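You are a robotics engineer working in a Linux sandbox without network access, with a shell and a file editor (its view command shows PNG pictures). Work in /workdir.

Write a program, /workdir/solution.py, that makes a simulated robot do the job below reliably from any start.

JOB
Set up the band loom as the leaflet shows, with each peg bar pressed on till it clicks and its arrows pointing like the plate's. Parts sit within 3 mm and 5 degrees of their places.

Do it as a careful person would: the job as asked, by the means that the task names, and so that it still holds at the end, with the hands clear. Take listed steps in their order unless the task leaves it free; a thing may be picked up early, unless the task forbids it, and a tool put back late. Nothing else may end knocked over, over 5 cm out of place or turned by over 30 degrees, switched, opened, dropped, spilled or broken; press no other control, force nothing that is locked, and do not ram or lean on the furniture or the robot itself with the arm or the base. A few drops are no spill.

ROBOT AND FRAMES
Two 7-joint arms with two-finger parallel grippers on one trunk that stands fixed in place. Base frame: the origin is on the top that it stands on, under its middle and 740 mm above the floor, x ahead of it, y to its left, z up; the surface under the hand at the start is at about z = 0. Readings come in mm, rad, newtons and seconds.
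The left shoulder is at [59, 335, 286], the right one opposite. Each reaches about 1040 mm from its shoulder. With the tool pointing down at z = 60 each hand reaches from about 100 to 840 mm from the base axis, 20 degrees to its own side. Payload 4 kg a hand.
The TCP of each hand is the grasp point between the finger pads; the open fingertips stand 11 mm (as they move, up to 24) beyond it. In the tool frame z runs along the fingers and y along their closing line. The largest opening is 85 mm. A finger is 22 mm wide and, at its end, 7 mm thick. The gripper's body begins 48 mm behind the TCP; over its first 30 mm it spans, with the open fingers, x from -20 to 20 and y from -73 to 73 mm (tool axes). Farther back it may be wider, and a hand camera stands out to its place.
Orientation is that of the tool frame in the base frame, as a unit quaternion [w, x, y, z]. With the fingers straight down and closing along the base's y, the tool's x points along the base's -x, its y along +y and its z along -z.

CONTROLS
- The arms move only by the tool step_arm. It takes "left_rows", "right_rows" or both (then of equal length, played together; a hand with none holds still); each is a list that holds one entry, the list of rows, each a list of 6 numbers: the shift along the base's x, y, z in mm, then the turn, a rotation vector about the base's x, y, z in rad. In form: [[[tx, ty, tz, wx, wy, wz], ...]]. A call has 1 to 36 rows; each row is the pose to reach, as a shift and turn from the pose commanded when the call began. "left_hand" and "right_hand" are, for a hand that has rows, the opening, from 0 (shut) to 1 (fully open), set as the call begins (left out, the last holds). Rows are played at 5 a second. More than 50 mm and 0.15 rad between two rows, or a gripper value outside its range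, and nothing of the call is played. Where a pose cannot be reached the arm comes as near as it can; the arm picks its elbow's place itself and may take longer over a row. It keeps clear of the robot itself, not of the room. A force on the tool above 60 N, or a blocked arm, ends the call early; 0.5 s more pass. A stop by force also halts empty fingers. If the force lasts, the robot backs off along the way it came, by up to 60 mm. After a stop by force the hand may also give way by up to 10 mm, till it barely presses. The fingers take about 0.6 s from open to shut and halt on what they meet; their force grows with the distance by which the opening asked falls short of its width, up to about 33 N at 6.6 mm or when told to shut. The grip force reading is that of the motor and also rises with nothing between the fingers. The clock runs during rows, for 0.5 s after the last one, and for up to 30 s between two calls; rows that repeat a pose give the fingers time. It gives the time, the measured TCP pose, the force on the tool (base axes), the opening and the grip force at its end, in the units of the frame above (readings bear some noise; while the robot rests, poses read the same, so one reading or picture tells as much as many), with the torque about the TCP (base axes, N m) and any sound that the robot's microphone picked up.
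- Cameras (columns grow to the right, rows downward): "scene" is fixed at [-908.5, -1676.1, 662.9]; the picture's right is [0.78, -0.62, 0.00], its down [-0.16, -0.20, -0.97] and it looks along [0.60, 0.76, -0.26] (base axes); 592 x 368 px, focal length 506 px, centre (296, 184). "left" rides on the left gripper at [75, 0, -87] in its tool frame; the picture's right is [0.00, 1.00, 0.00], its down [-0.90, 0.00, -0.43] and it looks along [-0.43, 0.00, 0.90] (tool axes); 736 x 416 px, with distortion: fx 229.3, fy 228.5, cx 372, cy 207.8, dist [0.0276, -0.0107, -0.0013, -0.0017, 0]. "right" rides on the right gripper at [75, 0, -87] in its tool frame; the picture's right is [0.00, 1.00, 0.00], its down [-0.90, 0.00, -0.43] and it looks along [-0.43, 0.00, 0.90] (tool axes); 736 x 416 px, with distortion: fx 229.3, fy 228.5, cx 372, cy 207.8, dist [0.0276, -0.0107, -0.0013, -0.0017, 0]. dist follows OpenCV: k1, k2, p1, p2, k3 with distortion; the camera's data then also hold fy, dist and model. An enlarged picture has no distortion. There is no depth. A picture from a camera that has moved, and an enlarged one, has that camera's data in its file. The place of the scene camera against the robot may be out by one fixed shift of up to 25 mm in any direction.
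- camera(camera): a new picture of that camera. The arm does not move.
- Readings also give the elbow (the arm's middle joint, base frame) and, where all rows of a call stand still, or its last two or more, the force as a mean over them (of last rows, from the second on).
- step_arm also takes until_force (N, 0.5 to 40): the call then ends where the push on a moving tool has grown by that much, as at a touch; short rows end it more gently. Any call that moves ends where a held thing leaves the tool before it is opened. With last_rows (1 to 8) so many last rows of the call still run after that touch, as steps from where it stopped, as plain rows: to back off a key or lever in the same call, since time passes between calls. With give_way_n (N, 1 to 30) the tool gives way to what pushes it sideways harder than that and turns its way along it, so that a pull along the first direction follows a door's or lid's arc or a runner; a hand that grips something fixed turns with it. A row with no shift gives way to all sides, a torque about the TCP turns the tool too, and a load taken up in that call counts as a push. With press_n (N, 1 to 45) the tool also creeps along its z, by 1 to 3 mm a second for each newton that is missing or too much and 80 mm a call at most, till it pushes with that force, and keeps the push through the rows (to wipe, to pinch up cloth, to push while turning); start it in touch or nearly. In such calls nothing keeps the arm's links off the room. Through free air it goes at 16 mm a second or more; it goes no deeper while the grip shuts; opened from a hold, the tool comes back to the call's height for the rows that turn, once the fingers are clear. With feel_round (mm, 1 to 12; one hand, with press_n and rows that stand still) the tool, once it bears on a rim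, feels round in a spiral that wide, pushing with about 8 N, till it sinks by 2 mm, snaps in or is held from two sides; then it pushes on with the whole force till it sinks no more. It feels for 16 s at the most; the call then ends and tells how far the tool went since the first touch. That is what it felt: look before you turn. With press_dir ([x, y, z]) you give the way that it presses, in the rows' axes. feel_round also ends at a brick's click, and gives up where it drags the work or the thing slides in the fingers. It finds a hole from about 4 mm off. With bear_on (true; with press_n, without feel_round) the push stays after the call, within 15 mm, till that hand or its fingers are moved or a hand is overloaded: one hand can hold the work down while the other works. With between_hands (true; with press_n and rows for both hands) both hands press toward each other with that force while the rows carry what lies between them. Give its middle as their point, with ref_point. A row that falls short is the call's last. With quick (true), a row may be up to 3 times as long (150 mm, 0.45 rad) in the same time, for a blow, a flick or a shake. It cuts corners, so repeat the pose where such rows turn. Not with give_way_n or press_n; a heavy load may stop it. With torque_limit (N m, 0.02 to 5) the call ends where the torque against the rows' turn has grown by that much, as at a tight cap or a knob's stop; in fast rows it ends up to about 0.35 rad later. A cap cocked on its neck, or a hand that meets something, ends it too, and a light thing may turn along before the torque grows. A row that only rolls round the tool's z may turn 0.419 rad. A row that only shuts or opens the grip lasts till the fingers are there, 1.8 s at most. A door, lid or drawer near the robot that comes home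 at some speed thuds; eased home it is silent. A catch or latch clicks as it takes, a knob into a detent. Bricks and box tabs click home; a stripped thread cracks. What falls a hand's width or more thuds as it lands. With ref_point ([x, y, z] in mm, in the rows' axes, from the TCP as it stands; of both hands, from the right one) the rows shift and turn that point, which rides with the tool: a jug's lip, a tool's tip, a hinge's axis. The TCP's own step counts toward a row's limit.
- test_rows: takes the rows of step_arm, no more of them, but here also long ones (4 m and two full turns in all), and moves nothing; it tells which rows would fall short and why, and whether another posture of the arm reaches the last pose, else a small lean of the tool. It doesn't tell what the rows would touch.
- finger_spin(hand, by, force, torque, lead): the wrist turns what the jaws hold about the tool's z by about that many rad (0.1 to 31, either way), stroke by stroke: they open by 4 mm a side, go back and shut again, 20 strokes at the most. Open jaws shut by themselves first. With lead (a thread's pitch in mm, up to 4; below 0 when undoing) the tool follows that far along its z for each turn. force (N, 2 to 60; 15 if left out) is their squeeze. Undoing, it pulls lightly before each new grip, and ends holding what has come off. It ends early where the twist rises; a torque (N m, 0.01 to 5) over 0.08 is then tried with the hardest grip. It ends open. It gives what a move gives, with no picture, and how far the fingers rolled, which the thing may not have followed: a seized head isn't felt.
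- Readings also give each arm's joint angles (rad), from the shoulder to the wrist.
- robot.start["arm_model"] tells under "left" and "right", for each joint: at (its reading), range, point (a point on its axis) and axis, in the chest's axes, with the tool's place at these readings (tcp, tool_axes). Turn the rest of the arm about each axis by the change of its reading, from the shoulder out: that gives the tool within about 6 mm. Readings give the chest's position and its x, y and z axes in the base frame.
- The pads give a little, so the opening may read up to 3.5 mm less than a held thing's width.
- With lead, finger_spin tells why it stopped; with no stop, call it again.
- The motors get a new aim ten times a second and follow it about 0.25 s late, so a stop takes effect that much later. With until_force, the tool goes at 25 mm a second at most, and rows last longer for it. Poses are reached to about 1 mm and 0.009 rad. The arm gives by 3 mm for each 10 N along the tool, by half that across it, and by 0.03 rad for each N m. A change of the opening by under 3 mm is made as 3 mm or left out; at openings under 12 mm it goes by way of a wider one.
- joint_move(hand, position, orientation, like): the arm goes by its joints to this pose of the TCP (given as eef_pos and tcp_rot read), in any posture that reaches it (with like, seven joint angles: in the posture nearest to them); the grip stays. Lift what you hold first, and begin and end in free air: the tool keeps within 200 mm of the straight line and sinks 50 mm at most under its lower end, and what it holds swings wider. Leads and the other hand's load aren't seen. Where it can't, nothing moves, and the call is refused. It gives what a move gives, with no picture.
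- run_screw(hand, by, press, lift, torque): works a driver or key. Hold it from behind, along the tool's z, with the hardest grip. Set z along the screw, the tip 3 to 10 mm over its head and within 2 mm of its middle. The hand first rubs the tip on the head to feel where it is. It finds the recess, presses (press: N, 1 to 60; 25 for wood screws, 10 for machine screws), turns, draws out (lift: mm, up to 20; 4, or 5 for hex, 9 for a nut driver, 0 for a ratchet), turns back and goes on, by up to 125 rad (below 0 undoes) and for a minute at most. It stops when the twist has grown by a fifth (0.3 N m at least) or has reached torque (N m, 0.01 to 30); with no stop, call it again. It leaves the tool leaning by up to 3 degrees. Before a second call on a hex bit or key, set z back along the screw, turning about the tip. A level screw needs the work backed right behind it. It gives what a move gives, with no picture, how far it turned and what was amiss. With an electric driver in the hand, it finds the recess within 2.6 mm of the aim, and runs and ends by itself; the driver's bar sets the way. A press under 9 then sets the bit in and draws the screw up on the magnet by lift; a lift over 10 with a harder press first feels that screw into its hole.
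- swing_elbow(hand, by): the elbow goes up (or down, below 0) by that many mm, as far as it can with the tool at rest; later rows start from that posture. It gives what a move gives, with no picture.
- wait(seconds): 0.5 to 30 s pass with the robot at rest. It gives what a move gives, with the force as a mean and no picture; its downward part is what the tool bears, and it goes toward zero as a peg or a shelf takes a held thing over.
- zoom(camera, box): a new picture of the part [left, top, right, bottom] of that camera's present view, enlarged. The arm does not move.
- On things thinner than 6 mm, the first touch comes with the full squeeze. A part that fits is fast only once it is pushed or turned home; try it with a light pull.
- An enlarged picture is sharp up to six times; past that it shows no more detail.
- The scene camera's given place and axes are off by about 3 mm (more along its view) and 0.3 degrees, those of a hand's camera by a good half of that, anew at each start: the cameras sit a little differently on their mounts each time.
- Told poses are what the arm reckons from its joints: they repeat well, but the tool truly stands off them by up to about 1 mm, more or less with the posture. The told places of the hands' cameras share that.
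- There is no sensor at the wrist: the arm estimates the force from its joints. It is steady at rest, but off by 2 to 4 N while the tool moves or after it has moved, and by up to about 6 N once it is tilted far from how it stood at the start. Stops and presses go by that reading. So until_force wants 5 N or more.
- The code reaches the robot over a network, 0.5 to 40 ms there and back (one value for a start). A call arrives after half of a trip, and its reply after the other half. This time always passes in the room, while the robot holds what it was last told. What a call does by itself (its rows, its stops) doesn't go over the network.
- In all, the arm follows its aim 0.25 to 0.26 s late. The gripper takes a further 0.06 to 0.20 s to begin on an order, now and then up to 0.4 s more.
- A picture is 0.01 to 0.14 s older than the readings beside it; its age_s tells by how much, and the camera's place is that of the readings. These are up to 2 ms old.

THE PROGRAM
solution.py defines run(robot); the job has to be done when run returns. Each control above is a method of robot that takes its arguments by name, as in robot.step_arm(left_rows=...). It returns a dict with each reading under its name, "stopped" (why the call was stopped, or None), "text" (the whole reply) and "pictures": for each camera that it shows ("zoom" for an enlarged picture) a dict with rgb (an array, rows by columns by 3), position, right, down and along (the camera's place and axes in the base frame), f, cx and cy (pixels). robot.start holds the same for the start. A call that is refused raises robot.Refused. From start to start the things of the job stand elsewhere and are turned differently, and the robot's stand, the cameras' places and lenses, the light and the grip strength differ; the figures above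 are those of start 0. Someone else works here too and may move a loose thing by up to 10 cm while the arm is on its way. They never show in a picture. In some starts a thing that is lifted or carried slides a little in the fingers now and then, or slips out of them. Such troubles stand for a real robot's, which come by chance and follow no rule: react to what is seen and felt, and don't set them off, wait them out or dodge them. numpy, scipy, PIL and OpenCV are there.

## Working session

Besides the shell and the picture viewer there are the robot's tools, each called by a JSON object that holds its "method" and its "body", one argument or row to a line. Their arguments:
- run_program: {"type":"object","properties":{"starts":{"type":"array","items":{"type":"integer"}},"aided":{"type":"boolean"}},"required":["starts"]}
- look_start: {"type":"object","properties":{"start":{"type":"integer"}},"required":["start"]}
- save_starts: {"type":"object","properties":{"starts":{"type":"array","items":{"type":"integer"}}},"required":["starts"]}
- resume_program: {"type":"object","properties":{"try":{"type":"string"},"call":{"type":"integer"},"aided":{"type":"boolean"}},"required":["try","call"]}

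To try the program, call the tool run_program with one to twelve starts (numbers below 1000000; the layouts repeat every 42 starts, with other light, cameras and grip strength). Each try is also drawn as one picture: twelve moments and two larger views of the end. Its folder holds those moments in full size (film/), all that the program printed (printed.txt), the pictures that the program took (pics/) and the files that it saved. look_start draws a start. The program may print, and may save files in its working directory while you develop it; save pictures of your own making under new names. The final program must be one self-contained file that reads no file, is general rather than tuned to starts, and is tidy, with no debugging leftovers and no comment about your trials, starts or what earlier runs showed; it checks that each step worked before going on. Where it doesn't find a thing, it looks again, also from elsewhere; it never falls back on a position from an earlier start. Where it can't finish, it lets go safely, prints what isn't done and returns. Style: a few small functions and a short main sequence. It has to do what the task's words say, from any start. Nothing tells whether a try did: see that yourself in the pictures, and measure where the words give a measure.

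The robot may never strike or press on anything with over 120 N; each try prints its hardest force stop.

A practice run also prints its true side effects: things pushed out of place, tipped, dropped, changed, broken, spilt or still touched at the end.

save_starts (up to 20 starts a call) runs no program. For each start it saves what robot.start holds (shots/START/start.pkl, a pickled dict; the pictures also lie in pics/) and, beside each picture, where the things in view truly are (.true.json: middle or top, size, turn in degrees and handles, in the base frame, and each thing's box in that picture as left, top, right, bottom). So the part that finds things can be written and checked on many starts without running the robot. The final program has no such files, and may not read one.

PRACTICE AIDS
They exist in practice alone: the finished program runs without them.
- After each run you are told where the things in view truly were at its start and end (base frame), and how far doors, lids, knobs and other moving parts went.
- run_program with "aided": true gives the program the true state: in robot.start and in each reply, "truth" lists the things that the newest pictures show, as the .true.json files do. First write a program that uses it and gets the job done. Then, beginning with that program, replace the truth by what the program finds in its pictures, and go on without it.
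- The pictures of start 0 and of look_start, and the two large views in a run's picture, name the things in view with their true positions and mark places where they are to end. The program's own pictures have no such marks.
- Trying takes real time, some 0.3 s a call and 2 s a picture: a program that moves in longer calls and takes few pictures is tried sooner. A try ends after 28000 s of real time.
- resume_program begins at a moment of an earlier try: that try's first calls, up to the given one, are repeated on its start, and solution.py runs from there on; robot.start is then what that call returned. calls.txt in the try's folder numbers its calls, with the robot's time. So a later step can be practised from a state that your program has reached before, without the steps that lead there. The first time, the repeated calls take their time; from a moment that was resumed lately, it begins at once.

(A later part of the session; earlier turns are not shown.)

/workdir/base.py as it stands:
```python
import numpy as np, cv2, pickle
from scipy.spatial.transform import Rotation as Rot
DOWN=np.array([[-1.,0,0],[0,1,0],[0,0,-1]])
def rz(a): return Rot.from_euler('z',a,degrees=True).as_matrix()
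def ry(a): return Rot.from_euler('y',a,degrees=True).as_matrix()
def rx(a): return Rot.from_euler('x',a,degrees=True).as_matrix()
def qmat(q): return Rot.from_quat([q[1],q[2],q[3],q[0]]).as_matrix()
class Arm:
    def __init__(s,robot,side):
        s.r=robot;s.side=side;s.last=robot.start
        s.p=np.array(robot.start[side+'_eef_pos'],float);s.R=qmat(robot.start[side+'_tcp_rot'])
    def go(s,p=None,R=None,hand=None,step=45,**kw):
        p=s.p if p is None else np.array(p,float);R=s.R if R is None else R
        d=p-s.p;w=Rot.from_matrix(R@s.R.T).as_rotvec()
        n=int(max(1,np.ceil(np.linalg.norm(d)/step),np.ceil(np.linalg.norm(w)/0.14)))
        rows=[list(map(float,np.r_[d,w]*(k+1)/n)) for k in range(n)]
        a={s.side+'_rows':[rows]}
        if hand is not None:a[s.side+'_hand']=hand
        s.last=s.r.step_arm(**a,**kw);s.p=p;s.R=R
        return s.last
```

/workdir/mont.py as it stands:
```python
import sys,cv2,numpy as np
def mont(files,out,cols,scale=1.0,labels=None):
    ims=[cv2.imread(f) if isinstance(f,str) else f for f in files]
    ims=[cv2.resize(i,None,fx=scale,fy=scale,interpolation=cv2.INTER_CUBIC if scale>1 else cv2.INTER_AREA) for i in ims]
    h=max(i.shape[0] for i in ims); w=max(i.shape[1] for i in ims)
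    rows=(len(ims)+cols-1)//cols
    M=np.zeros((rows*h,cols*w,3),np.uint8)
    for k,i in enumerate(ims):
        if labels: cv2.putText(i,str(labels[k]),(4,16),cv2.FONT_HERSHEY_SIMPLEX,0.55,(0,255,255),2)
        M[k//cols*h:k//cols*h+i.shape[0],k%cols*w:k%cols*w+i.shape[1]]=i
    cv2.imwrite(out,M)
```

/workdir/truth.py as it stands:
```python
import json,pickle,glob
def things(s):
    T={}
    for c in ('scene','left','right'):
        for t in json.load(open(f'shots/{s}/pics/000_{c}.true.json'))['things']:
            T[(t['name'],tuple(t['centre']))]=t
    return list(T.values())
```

{"method": "run_program", "body": {
  "starts": [5]
}}

```text
start 5: the program ran to its end; ended at 4 s after 15 calls; force stops 0; side effects: none; picture: runs/005_start5/film.png
truly, at the start (base frame, mm): loom plate middle [375.0, 0.0, 11.0], turned -90.0 degrees; band cup middle [558.0, 356.0, 13.0], turned 94.0 degrees; band cup middle [331.0, -264.0, 13.0], turned -165.0 degrees; band hook middle [211.0, -194.0, 7.0], turned 94.0 degrees; short peg bar middle [216.0, -42.0, 8.0], turned -59.0 degrees; long peg bar middle [498.0, -284.0, 8.0], turned 49.0 degrees; short peg bar middle [327.0, -350.0, 8.0], turned 177.0 degrees; medium peg bar middle [402.0, -197.0, 8.0], turned 172.0 degrees; medium peg bar middle [176.0, -390.0, 8.0], turned 172.0 degrees; medium peg bar middle [585.0, 273.0, 8.0], turned 111.0 degrees; long peg bar middle [446.0, -398.0, 8.0], turned -6.0 degrees; short peg bar middle [259.0, -346.0, 8.0], turned 138.0 degrees; long peg bar middle [386.0, 226.0, 8.0], turned 164.0 degrees; medium peg bar middle [142.0, -15.0, 8.0], turned -45.0 degrees; medium peg bar middle [334.0, 430.0, 8.0], turned -39.0 degrees; medium peg bar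 middle [430.0, 295.0, 8.0], turned 134.0 degrees
truly, at the end (base frame, mm): loom plate middle [375.0, 0.0, 11.0], turned -90.0 degrees; band cup middle [558.0, 356.0, 13.0], turned 94.0 degrees; band cup middle [331.0, -264.0, 13.0], turned -165.0 degrees; band hook middle [211.0, -194.0, 7.0], turned 94.0 degrees; short peg bar middle [216.0, -42.0, 8.0], turned -59.0 degrees; long peg bar middle [498.0, -284.0, 8.0], turned 49.0 degrees; short peg bar middle [327.0, -350.0, 8.0], turned 177.0 degrees; medium peg bar middle [402.0, -197.0, 8.0], turned 172.0 degrees; medium peg bar middle [176.0, -390.0, 8.0], turned 172.0 degrees; medium peg bar middle [585.0, 273.0, 8.0], turned 111.0 degrees; long peg bar middle [446.0, -398.0, 8.0], turned -6.0 degrees; short peg bar middle [259.0, -346.0, 8.0], turned 138.0 degrees; long peg bar middle [386.0, 226.0, 8.0], turned 164.0 degrees; medium peg bar middle [142.0, -15.0, 8.0], turned -45.0 degrees; medium peg bar middle [334.0, 430.0, 8.0], turned -39.0 degrees; medium peg bar middle [430.0, 295.0, 8.0], turned 134.0 degrees
t: 2.7
left_eef_pos: [456.5, 312.5, 282.0]
left_tcp_rot: [0.002, 0.003, 1.0, 0.002]
left_wrist_force: [1.2, -0.2, 1.0]
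left_moment: [0.14, 0.01, -0.08]
left_grip_width: 85.1
left_grasp_force: 0.0
left_joint angles: [-0.789, 0.538, -1.299, 1.641, 0.532, 1.372, 2.564]
left_elbow: [201.0, 485.9, 650.1]
right_eef_pos: [469.8, -0.3, 269.7]
right_tcp_rot: [0.302, 0.0, 0.953, -0.001]
right_wrist_force: [2.8, 1.5, -0.3]
right_moment: [-0.27, 0.32, -0.08]
right_grip_width: 85.1
right_grasp_force: 0.1
right_joint angles: [0.426, 0.424, -0.74, 1.768, 1.033, 1.007, 1.494]
right_elbow: [217.1, -267.0, 670.8]
right joints allow a turn about the tool's z of: [6.283, -1.745]
the left upper arm leant on something, up to 14 N
chest position: [-0.0, 0.2, 285.8]
chest axes: [[1.0, 0.0, 0.0], [0.0, 1.0, 0.0002], [0.0, -0.0002, 1.0]]
stops so far: 1 dict_keys(['stopped', 'text', 't', 'left_eef_pos', 'left_tcp_rot', 'left_wrist_force', 'left_moment', 'left_grip_width', 'left_grasp_force', 'left_joint angles', 'left_elbow', 'right_eef_pos', 'right_tcp_rot', 'right_wrist_force', 'right_moment', 'right_grip_width', 'right_grasp_force', 'right_joint angles', 'right_elbow', "right joints allow a turn about the tool's z of", 'the left upper arm leant on something, up to 14 N', 'chest position', 'chest axes', 'stops so far', 'pictures'])
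2.02 times; it has an f, cx and cy of its own {'position': array([304.3,  -1.2, 286.9]), 'right': array([-0.0014,  1.    ,  0.0033]), 'down': array([ 9.001e-01, -2.000e-04,  4.356e-01]), 'along': array([ 0.4356,  0.0036, -0.9001]), 'f': 464.3, 'cx': 342.9, 'cy': 414.8, 'age_s': 0.103, 'rgb': (416, 736, 3)}
```

View /workdir/runs/005_start5/film.png

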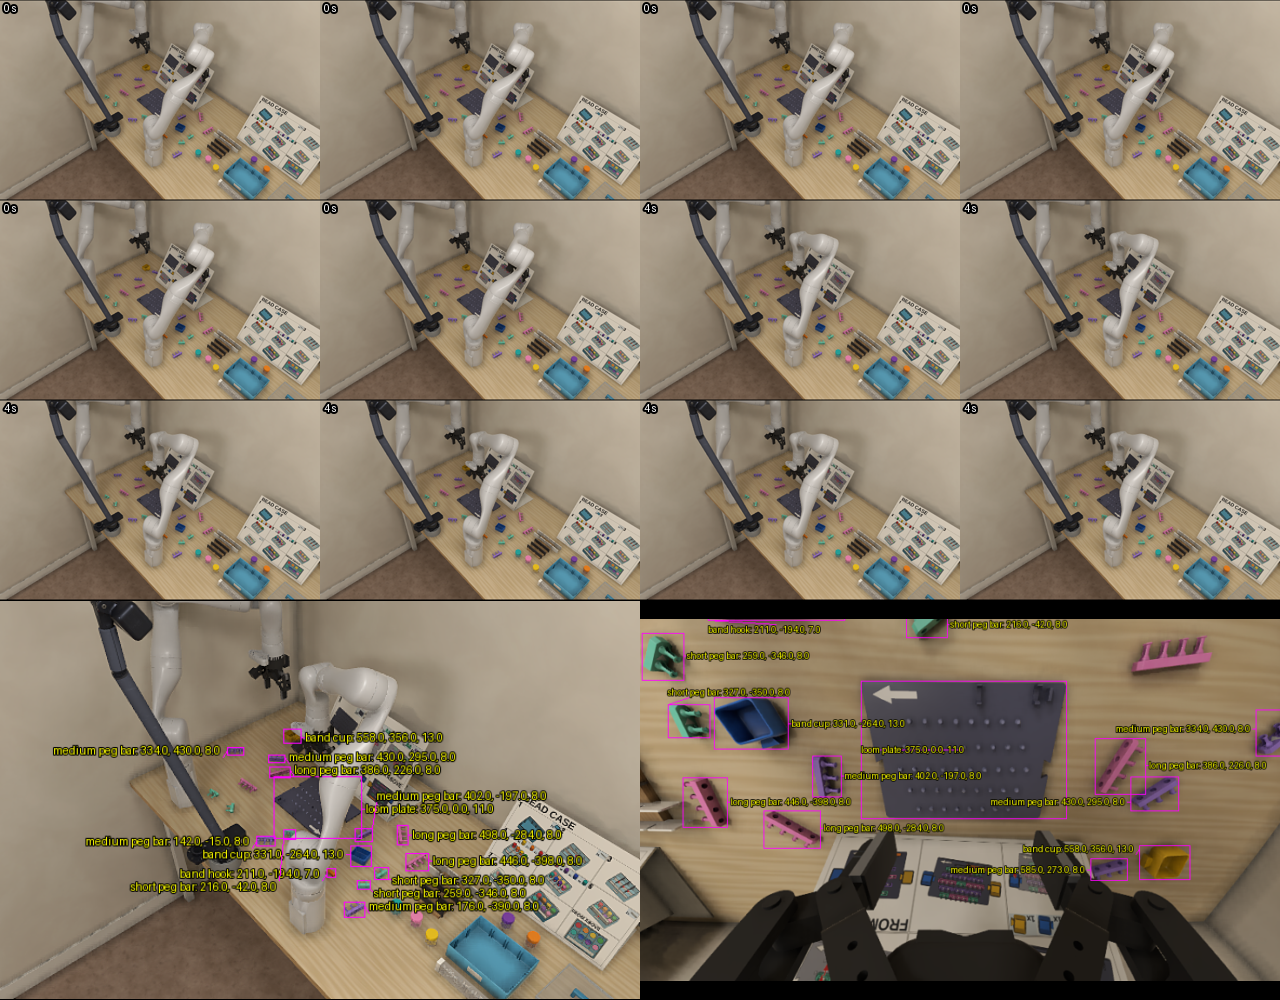

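```bash
cd /workdir && ls runs/005_start5 runs/005_start5/*/; cat runs/005_start5/calls.txt
```

```text
runs/005_start5:
calls.txt
film
film.png
pics
printed.txt
solution.py

runs/005_start5/film/:
00_0s.png
01_0s.png
02_0s.png
03_0s.png
04_0s.png
05_0s.png
06_4s.png
07_4s.png
08_4s.png
09_4s.png
10_4s.png
11_4s.png

runs/005_start5/pics/:
000_left.json
000_left.png
000_right.json
000_right.png
000_scene.json
000_scene.png
003_right.json
003_right.png
004_zoom.json
004_zoom.png
005_zoom.json
005_zoom.png
006_zoom.json
006_zoom.png
007_zoom.json
007_zoom.png
008_zoom.json
008_zoom.png
009_zoom.json
009_zoom.png
010_zoom.json
010_zoom.png
011_zoom.json
011_zoom.png
012_zoom.json
012_zoom.png
014_right.json
014_right.png
015_zoom.json
015_zoom.png
1 1.1 s step_arm
2 2.7 s step_arm
3 2.7 s camera
4 2.7 s zoom
5 2.8 s zoom
6 2.8 s zoom
7 2.8 s zoom
8 2.8 s zoom
9 2.9 s zoom
10 2.9 s zoom
11 2.9 s zoom
12 2.9 s zoom
13 4.4 s step_arm
14 4.4 s camera
15 4.5 s zoom
```

```bash
cd /workdir && python3 -c "
from mont import *
R='runs/005_start5/pics/'
mont([cv2.rotate(cv2.imread(R+f),cv2.ROTATE_180) for f in ['003_right.png','014_right.png','015_zoom.png']],'v/a.png',2,1.3)
mont([cv2.rotate(cv2.imread(R+'%03d_zoom.png'%k),cv2.ROTATE_180) for k in (12,9,6,11,8,5,10,7,4)],'v/b.png',3,0.9)
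"
```

```text
(no output)
```

View /workdir/v/a.png

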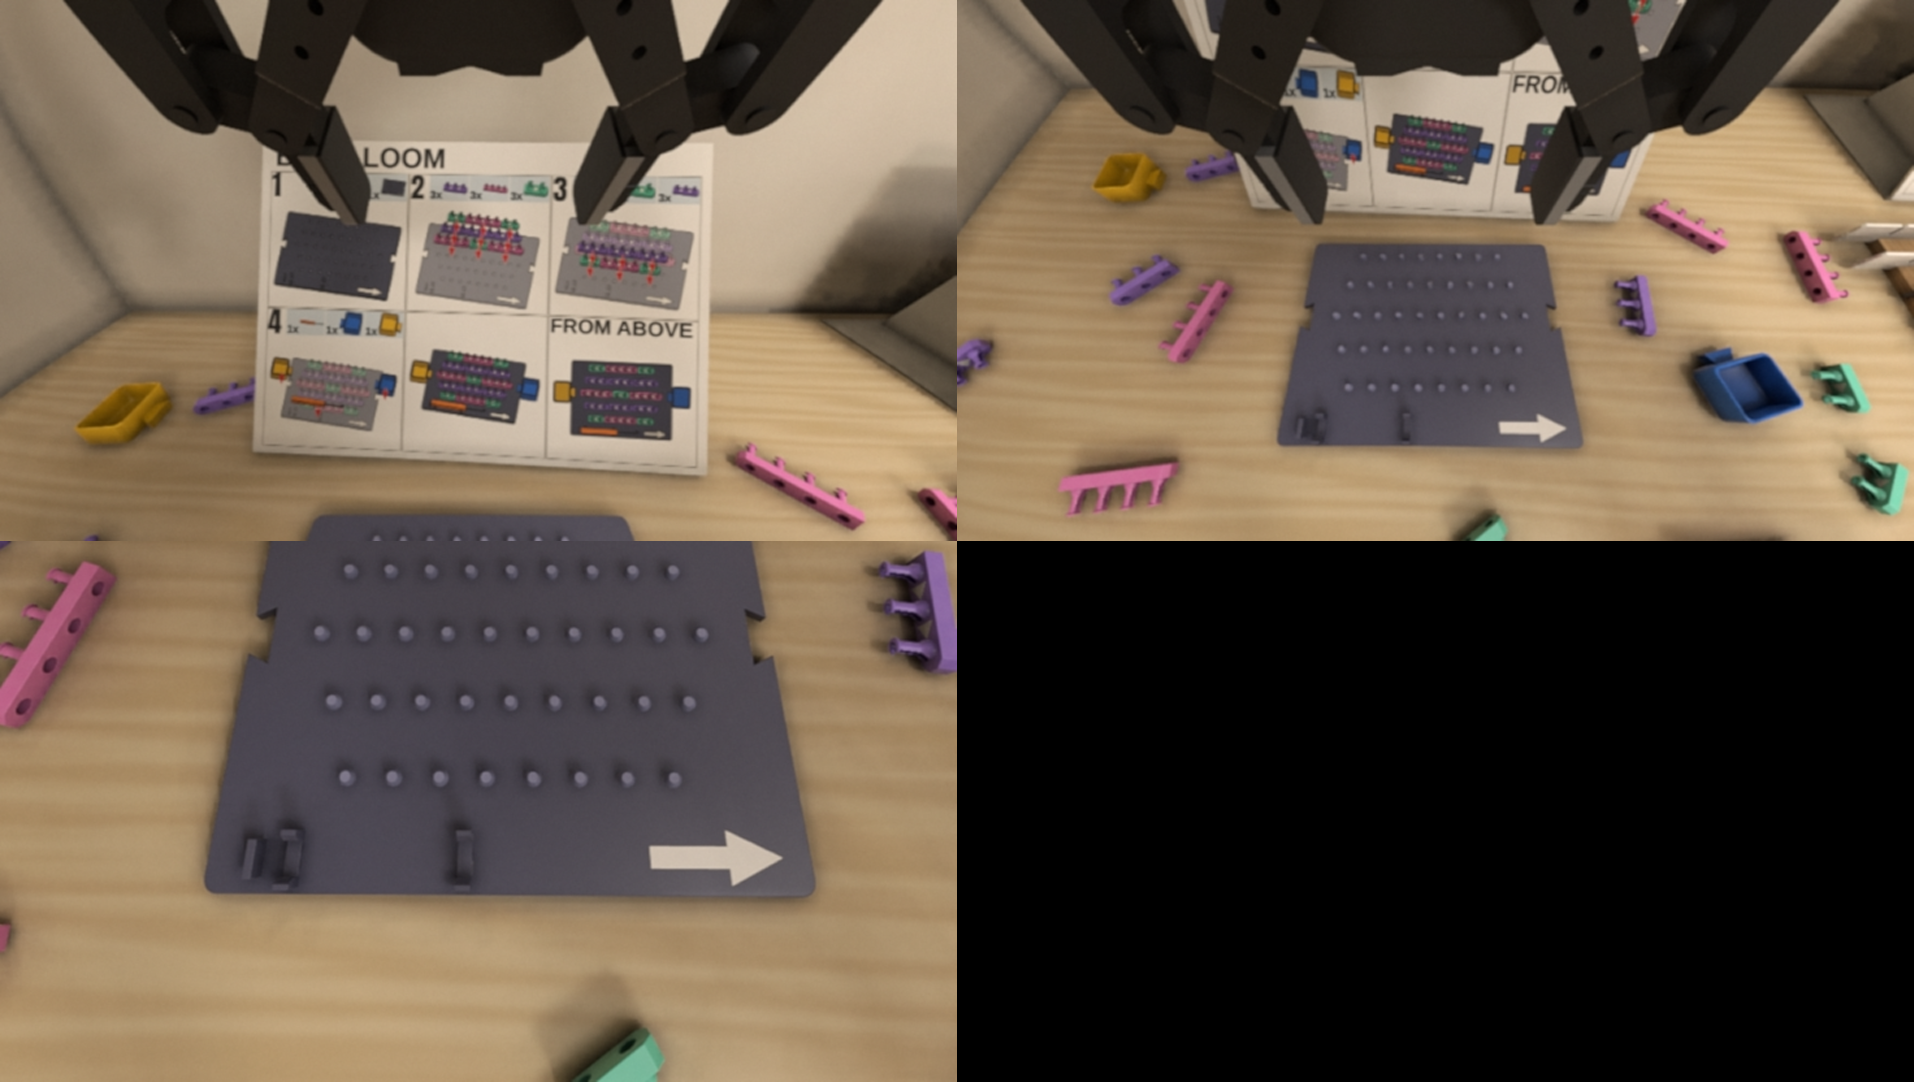

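View /workdir/v/b.png

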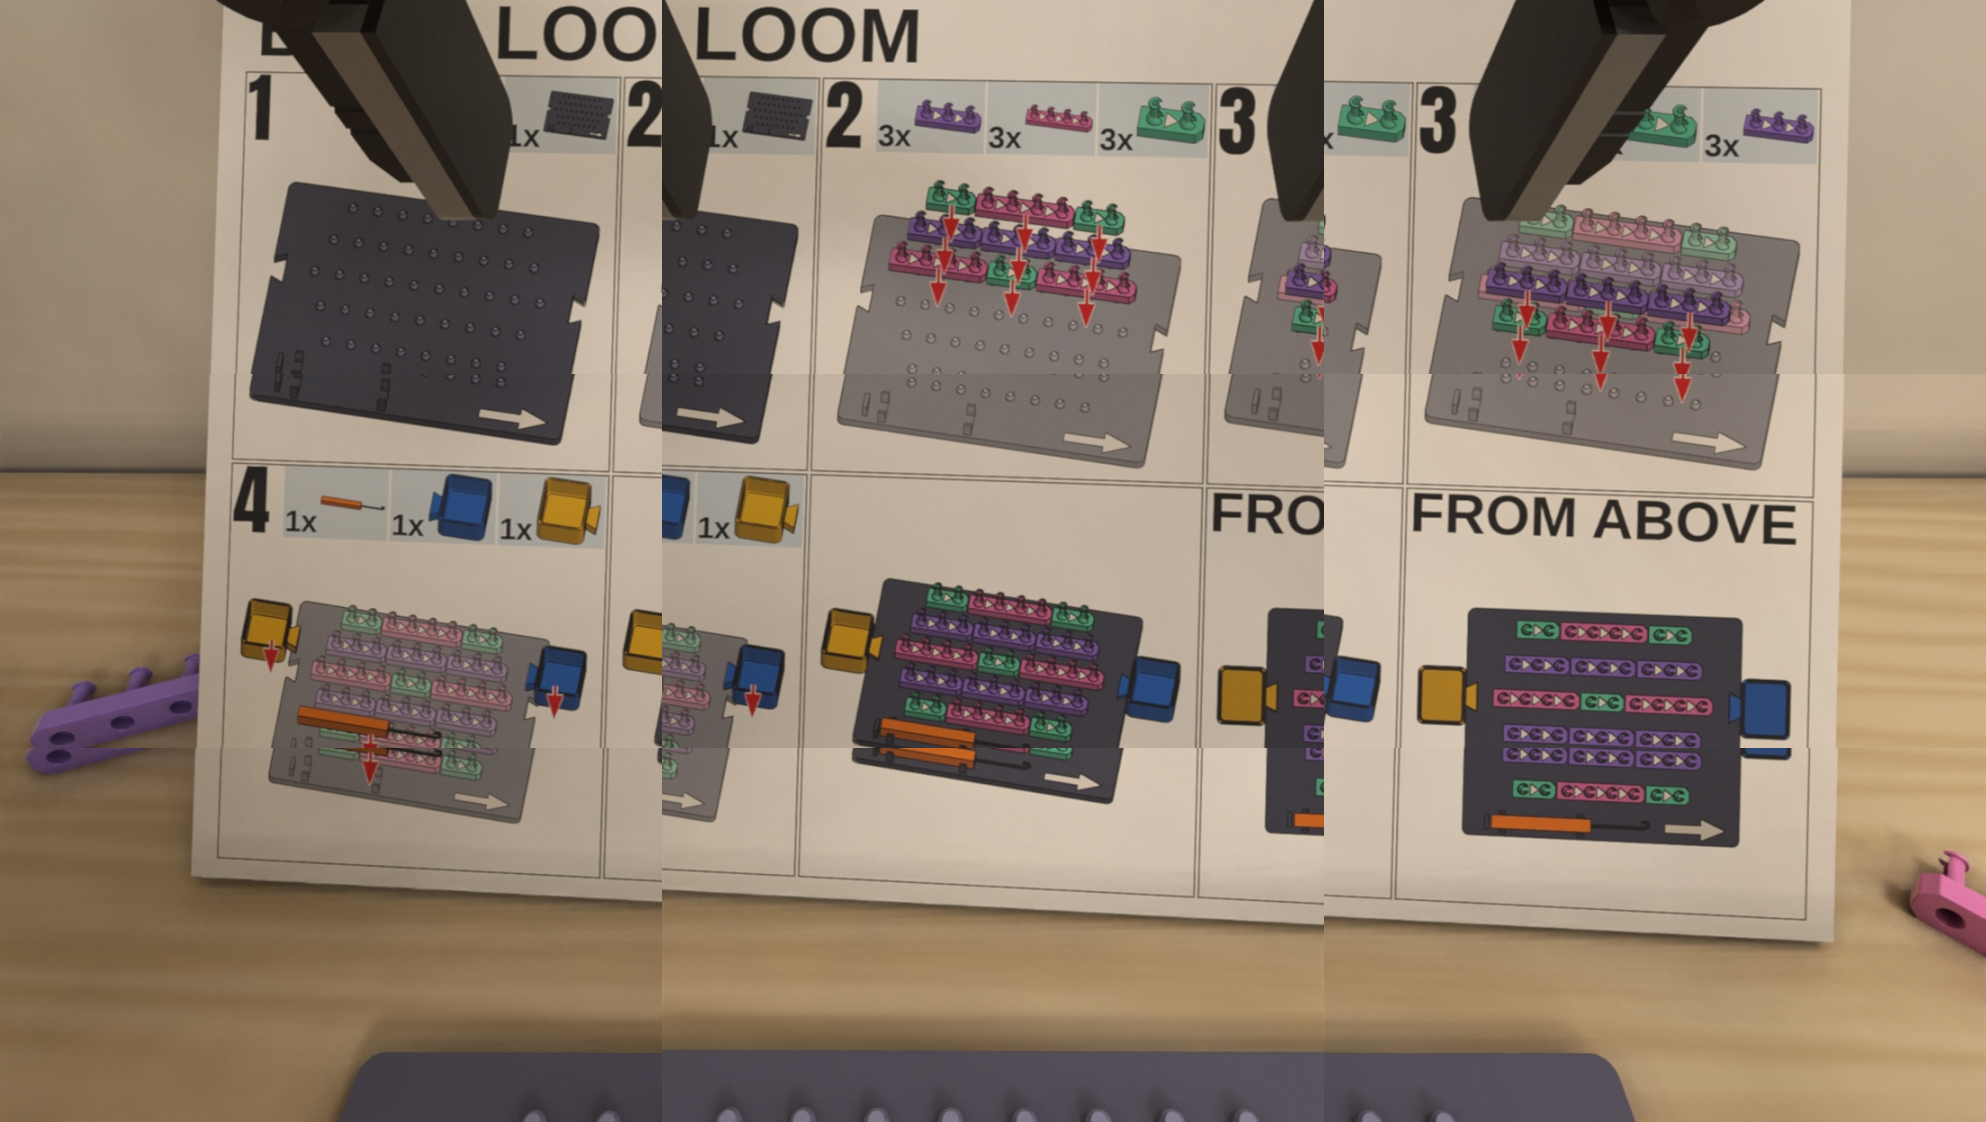

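```bash
cd /workdir && cat > ortho.py <<'E'
import numpy as np,cv2,pickle
def project(pic,P):
    d=np.asarray(P,float)-pic['position']
    x=d@pic['right'];y=d@pic['down'];z=d@pic['along']
    z=np.where(z>1,z,np.nan)
    x=x/z;y=y/z
    if 'dist' in pic:
        k1,k2,p1,p2,k3=pic['dist'];r=x*x+y*y
        r=np.where(r<4.5,r,np.nan)
        f=1+k1*r+k2*r*r
        x,y=x*f+2*p1*x*y+p2*(r+2*x*x),y*f+p1*(r+2*y*y)+2*p2*x*y
    return np.stack([pic['f']*x+pic['cx'],pic.get('fy',pic['f'])*y+pic['cy']],-1)
def warp(pic,P):
    uv=np.nan_to_num(project(pic,P),nan=-99).astype(np.float32)
    return cv2.remap(pic['rgb'][...,::-1],uv[...,0],uv[...,1],cv2.INTER_CUBIC)
E
python3 -c "
from mont import *
from ortho import *
from truth import *
ims=[]
for s in range(42):
    d=pickle.load(open(f'shots/{s}/start.pkl','rb'))
    p=[t for t in things(s) if t['name']=='loom plate'][0]['centre']
    c=min(('left','right'),key=lambda c:abs(d['pictures'][c]['position'][1]-p[1]))
    pic=d['pictures'][c]
    y,h=np.meshgrid(np.linspace(260,-260,290),np.linspace(300,-10,172))
    P=np.stack([p[0]+150+h*0.42,p[1]+y,h*0.9],-1)
    ims.append(warp(pic,P))
mont(ims,'v/a.png',6,1.1,list(range(42)))
"
cat base.py > solution.py; cat >> solution.py <<'E'
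def look(robot,A,target,yaw,tilt,dist,size):
    R=rz(yaw)@ry(tilt)@DOWN
    ray=np.array([-0.1,0,1.0]);ray/=np.linalg.norm(ray)
    p=np.array(target)-R@(np.array([75,0,-87])+ray*dist)
    A.go(None if A.p[2]>120 else [*A.p[:2],130],None)
    A.go([p[0],p[1],max(p[2],130)],R)
    r=A.go(p,R)
    print(r['stopped'],r[A.side+'_eef_pos'],p.round())
    w=size/dist*229.3;v=207.8+228.5*np.tan(np.arctan(.1)-np.arcsin(.43))
    robot.zoom(camera=A.side,box=[372-w*.88,v-w*.5,372+w*.88,v+w*.5])
def run(robot):
    R=Arm(robot,'right')
    R.go([400,-200,290])
    for yaw,tilt in((0,0),(0,-30),(90,-30),(-60,-30)):
        look(robot,R,[331,-264,13],yaw,tilt,170,75)
    for yaw,tilt in((0,0),(82,-45),(-98,-45),(-8,-45)):
        look(robot,R,[402,-197,8],yaw,tilt,150,50)
    for yaw,tilt in((0,0),(90,-30)):
        look(robot,R,[211,-194,7],yaw,tilt,170,90)
    for yaw,tilt in((0,0),(90,-40),(0,-40)):
        look(robot,R,[300,70,7],yaw,tilt,150,60)
    for yaw,tilt in((0,0),(90,-40)):
        look(robot,R,[385,-105,7],yaw,tilt,140,50)
E
```

```text
(no output)
```

View /workdir/v/a.png

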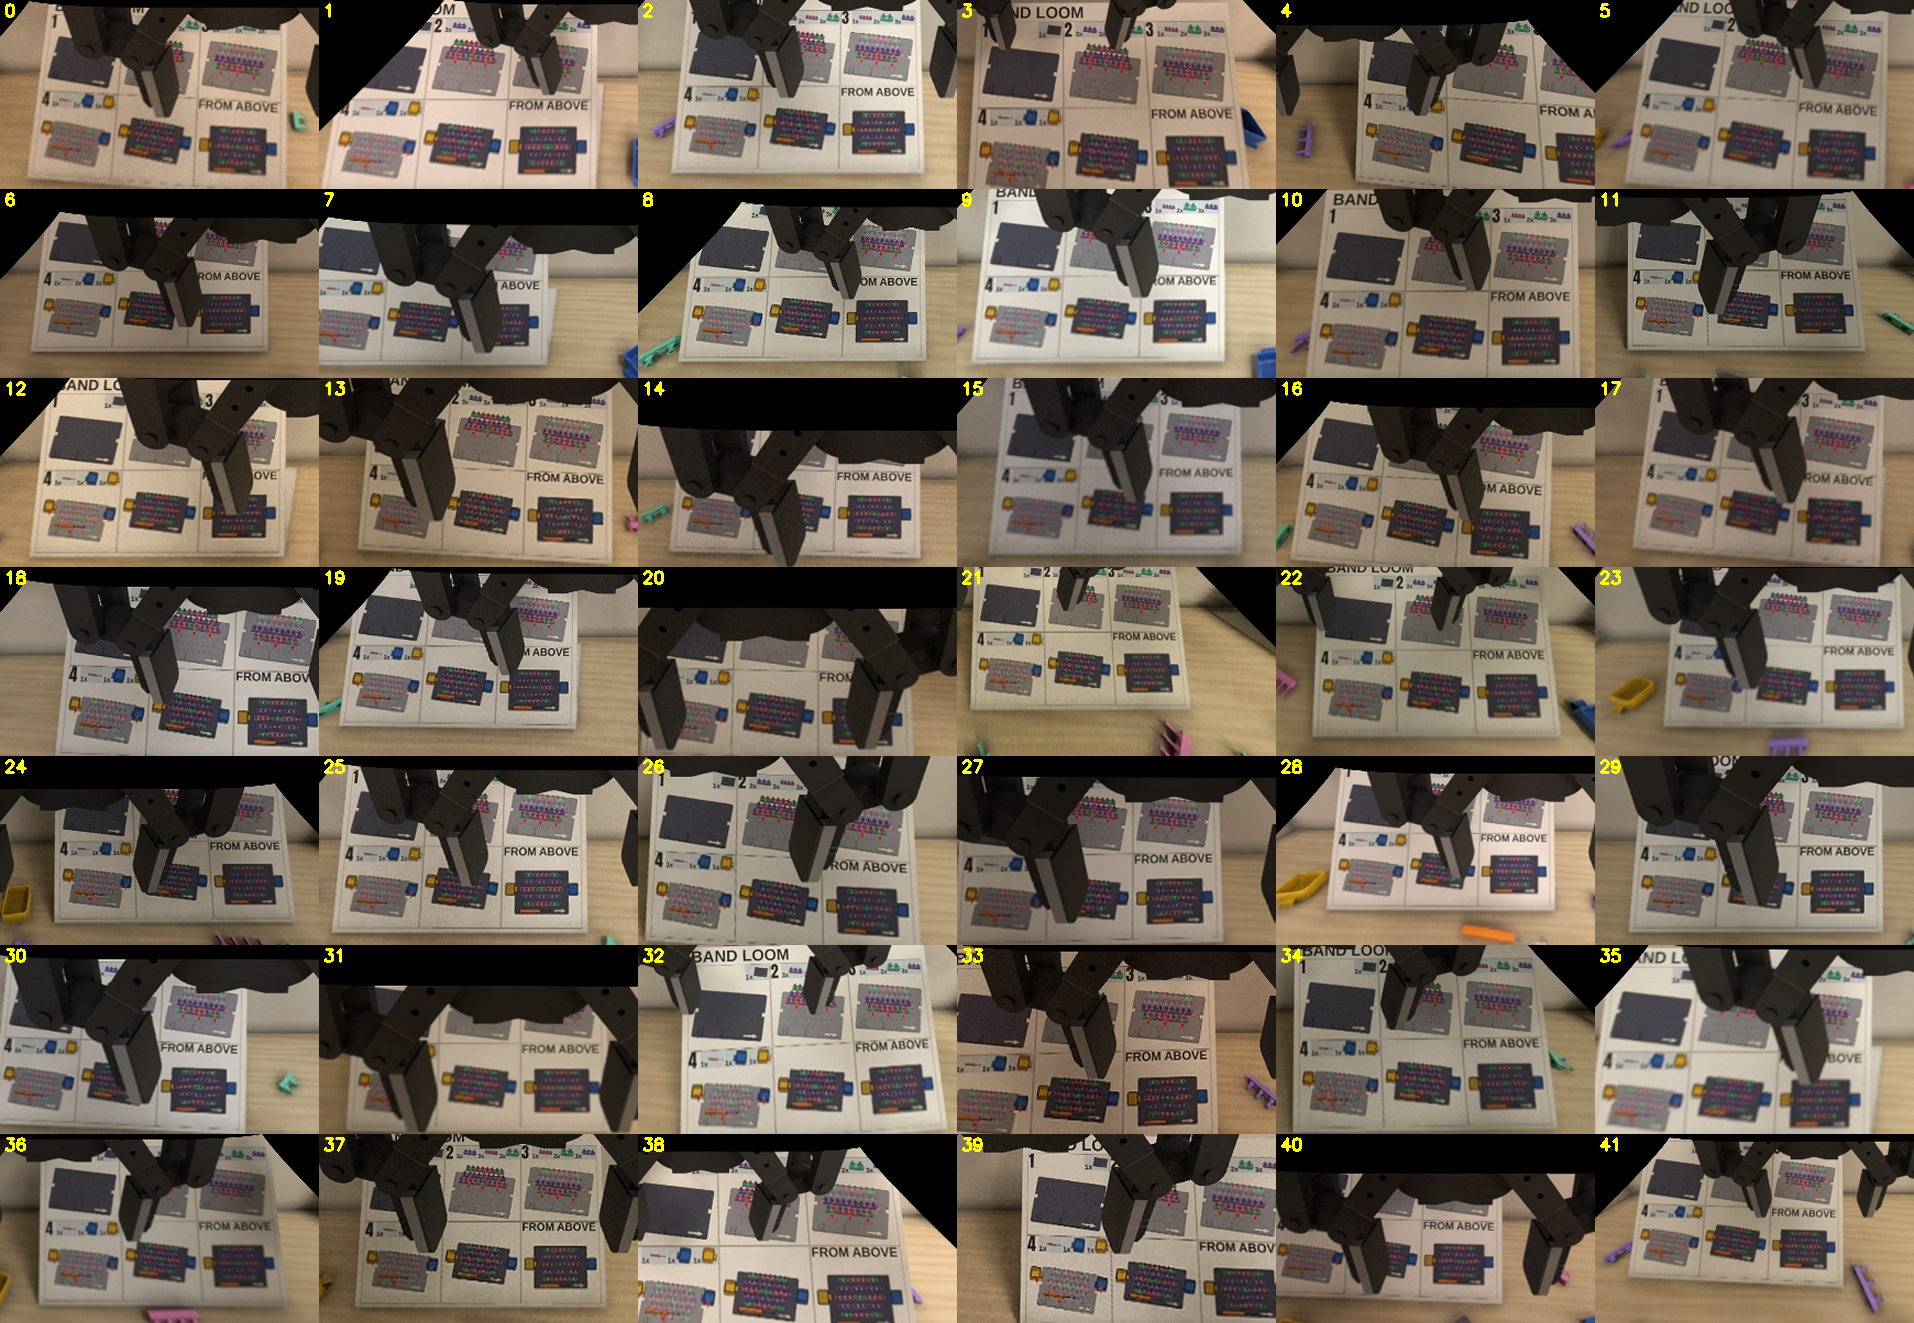

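{"method": "run_program", "body": {
  "starts": [5]
}}

```text
start 5: the program ran to its end; ended at 63 s after 61 calls; force stops 0; side effects: none; picture: runs/006_start5/film.png
truly, at the start (base frame, mm): loom plate middle [375.0, 0.0, 11.0], turned -90.0 degrees; band cup middle [558.0, 356.0, 13.0], turned 94.0 degrees; band cup middle [331.0, -264.0, 13.0], turned -165.0 degrees; band hook middle [211.0, -194.0, 7.0], turned 94.0 degrees; short peg bar middle [216.0, -42.0, 8.0], turned -59.0 degrees; long peg bar middle [498.0, -284.0, 8.0], turned 49.0 degrees; short peg bar middle [327.0, -350.0, 8.0], turned 177.0 degrees; medium peg bar middle [402.0, -197.0, 8.0], turned 172.0 degrees; medium peg bar middle [176.0, -390.0, 8.0], turned 172.0 degrees; medium peg bar middle [585.0, 273.0, 8.0], turned 111.0 degrees; long peg bar middle [446.0, -398.0, 8.0], turned -6.0 degrees; short peg bar middle [259.0, -346.0, 8.0], turned 138.0 degrees; long peg bar middle [386.0, 226.0, 8.0], turned 164.0 degrees; medium peg bar middle [142.0, -15.0, 8.0], turned -45.0 degrees; medium peg bar middle [334.0, 430.0, 8.0], turned -39.0 degrees; medium peg bar middle [430.0, 295.0, 8.0], turned 134.0 degrees
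truly, at the end (base frame, mm): loom plate middle [375.0, 0.0, 11.0], turned -90.0 degrees; band cup middle [558.0, 356.0, 13.0], turned 94.0 degrees; short peg bar middle [216.0, -42.0, 8.0], turned -59.0 degrees; long peg bar middle [498.0, -284.0, 8.0], turned 49.0 degrees; short peg bar middle [327.0, -350.0, 8.0], turned 177.0 degrees; medium peg bar middle [402.0, -197.0, 8.0], turned 172.0 degrees; medium peg bar middle [176.0, -390.0, 8.0], turned 172.0 degrees; medium peg bar middle [585.0, 273.0, 8.0], turned 111.0 degrees; long peg bar middle [446.0, -398.0, 8.0], turned -6.0 degrees; short peg bar middle [259.0, -346.0, 8.0], turned 138.0 degrees; long peg bar middle [386.0, 226.0, 8.0], turned 164.0 degrees; medium peg bar middle [142.0, -15.0, 8.0], turned -45.0 degrees; medium peg bar middle [334.0, 430.0, 8.0], turned -39.0 degrees; medium peg bar middle [430.0, 295.0, 8.0], turned 134.0 degrees; short peg bar middle [135.0, 281.0, 8.0], turned -79.0 degrees; long peg bar middle [251.0, 237.0, 8.0], turned -83.0 degrees
None [388.8, -264.3, 94.6] [ 389. -264.   95.]
None [357.7, -263.5, 114.3] [ 340. -264.  113.]
None [346.6, -254.7, 113.0] [ 331. -255.  113.]
None [351.2, -272.0, 112.9] [ 336. -272.  113.]
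None [476.9, -196.8, 69.5] [ 462. -197.   70.]
None [416.3, -197.5, 125.3] [ 402. -199.   95.]
None [413.2, -195.4, 149.8] [ 402. -195.   95.]
None [410.0, -194.3, 174.8] [ 400. -197.   95.]
None [279.3, -191.7, 169.4] [ 269. -194.   89.]
None [257.3, -187.5, 205.4] [ 211. -185.  107.]
None [406.1, 68.0, 167.3] [360.  70.  69.]
None [355.9, 71.0, 217.6] [300.  76.  93.]
None [361.4, 65.2, 217.9] [306.  70.  93.]
None [502.0, -110.5, 183.3] [ 446. -105.   59.]
None [445.6, -97.2, 244.1] [385. -92.  86.]
```

```bash
cd /workdir && ls runs/006_start5/pics | grep png; python3 -c "
from mont import *
import glob
F=sorted(glob.glob('runs/006_start5/pics/*zoom.png'))
mont([cv2.rotate(cv2.imread(f),cv2.ROTATE_180) for f in F],'v/a.png',3,0.85)
"
```

```text
000_left.png
000_right.png
000_scene.png
005_zoom.png
010_zoom.png
015_zoom.png
020_zoom.png
024_zoom.png
029_zoom.png
034_zoom.png
038_zoom.png
043_zoom.png
047_zoom.png
052_zoom.png
057_zoom.png
061_zoom.png
066_zoom.png
071_zoom.png
```

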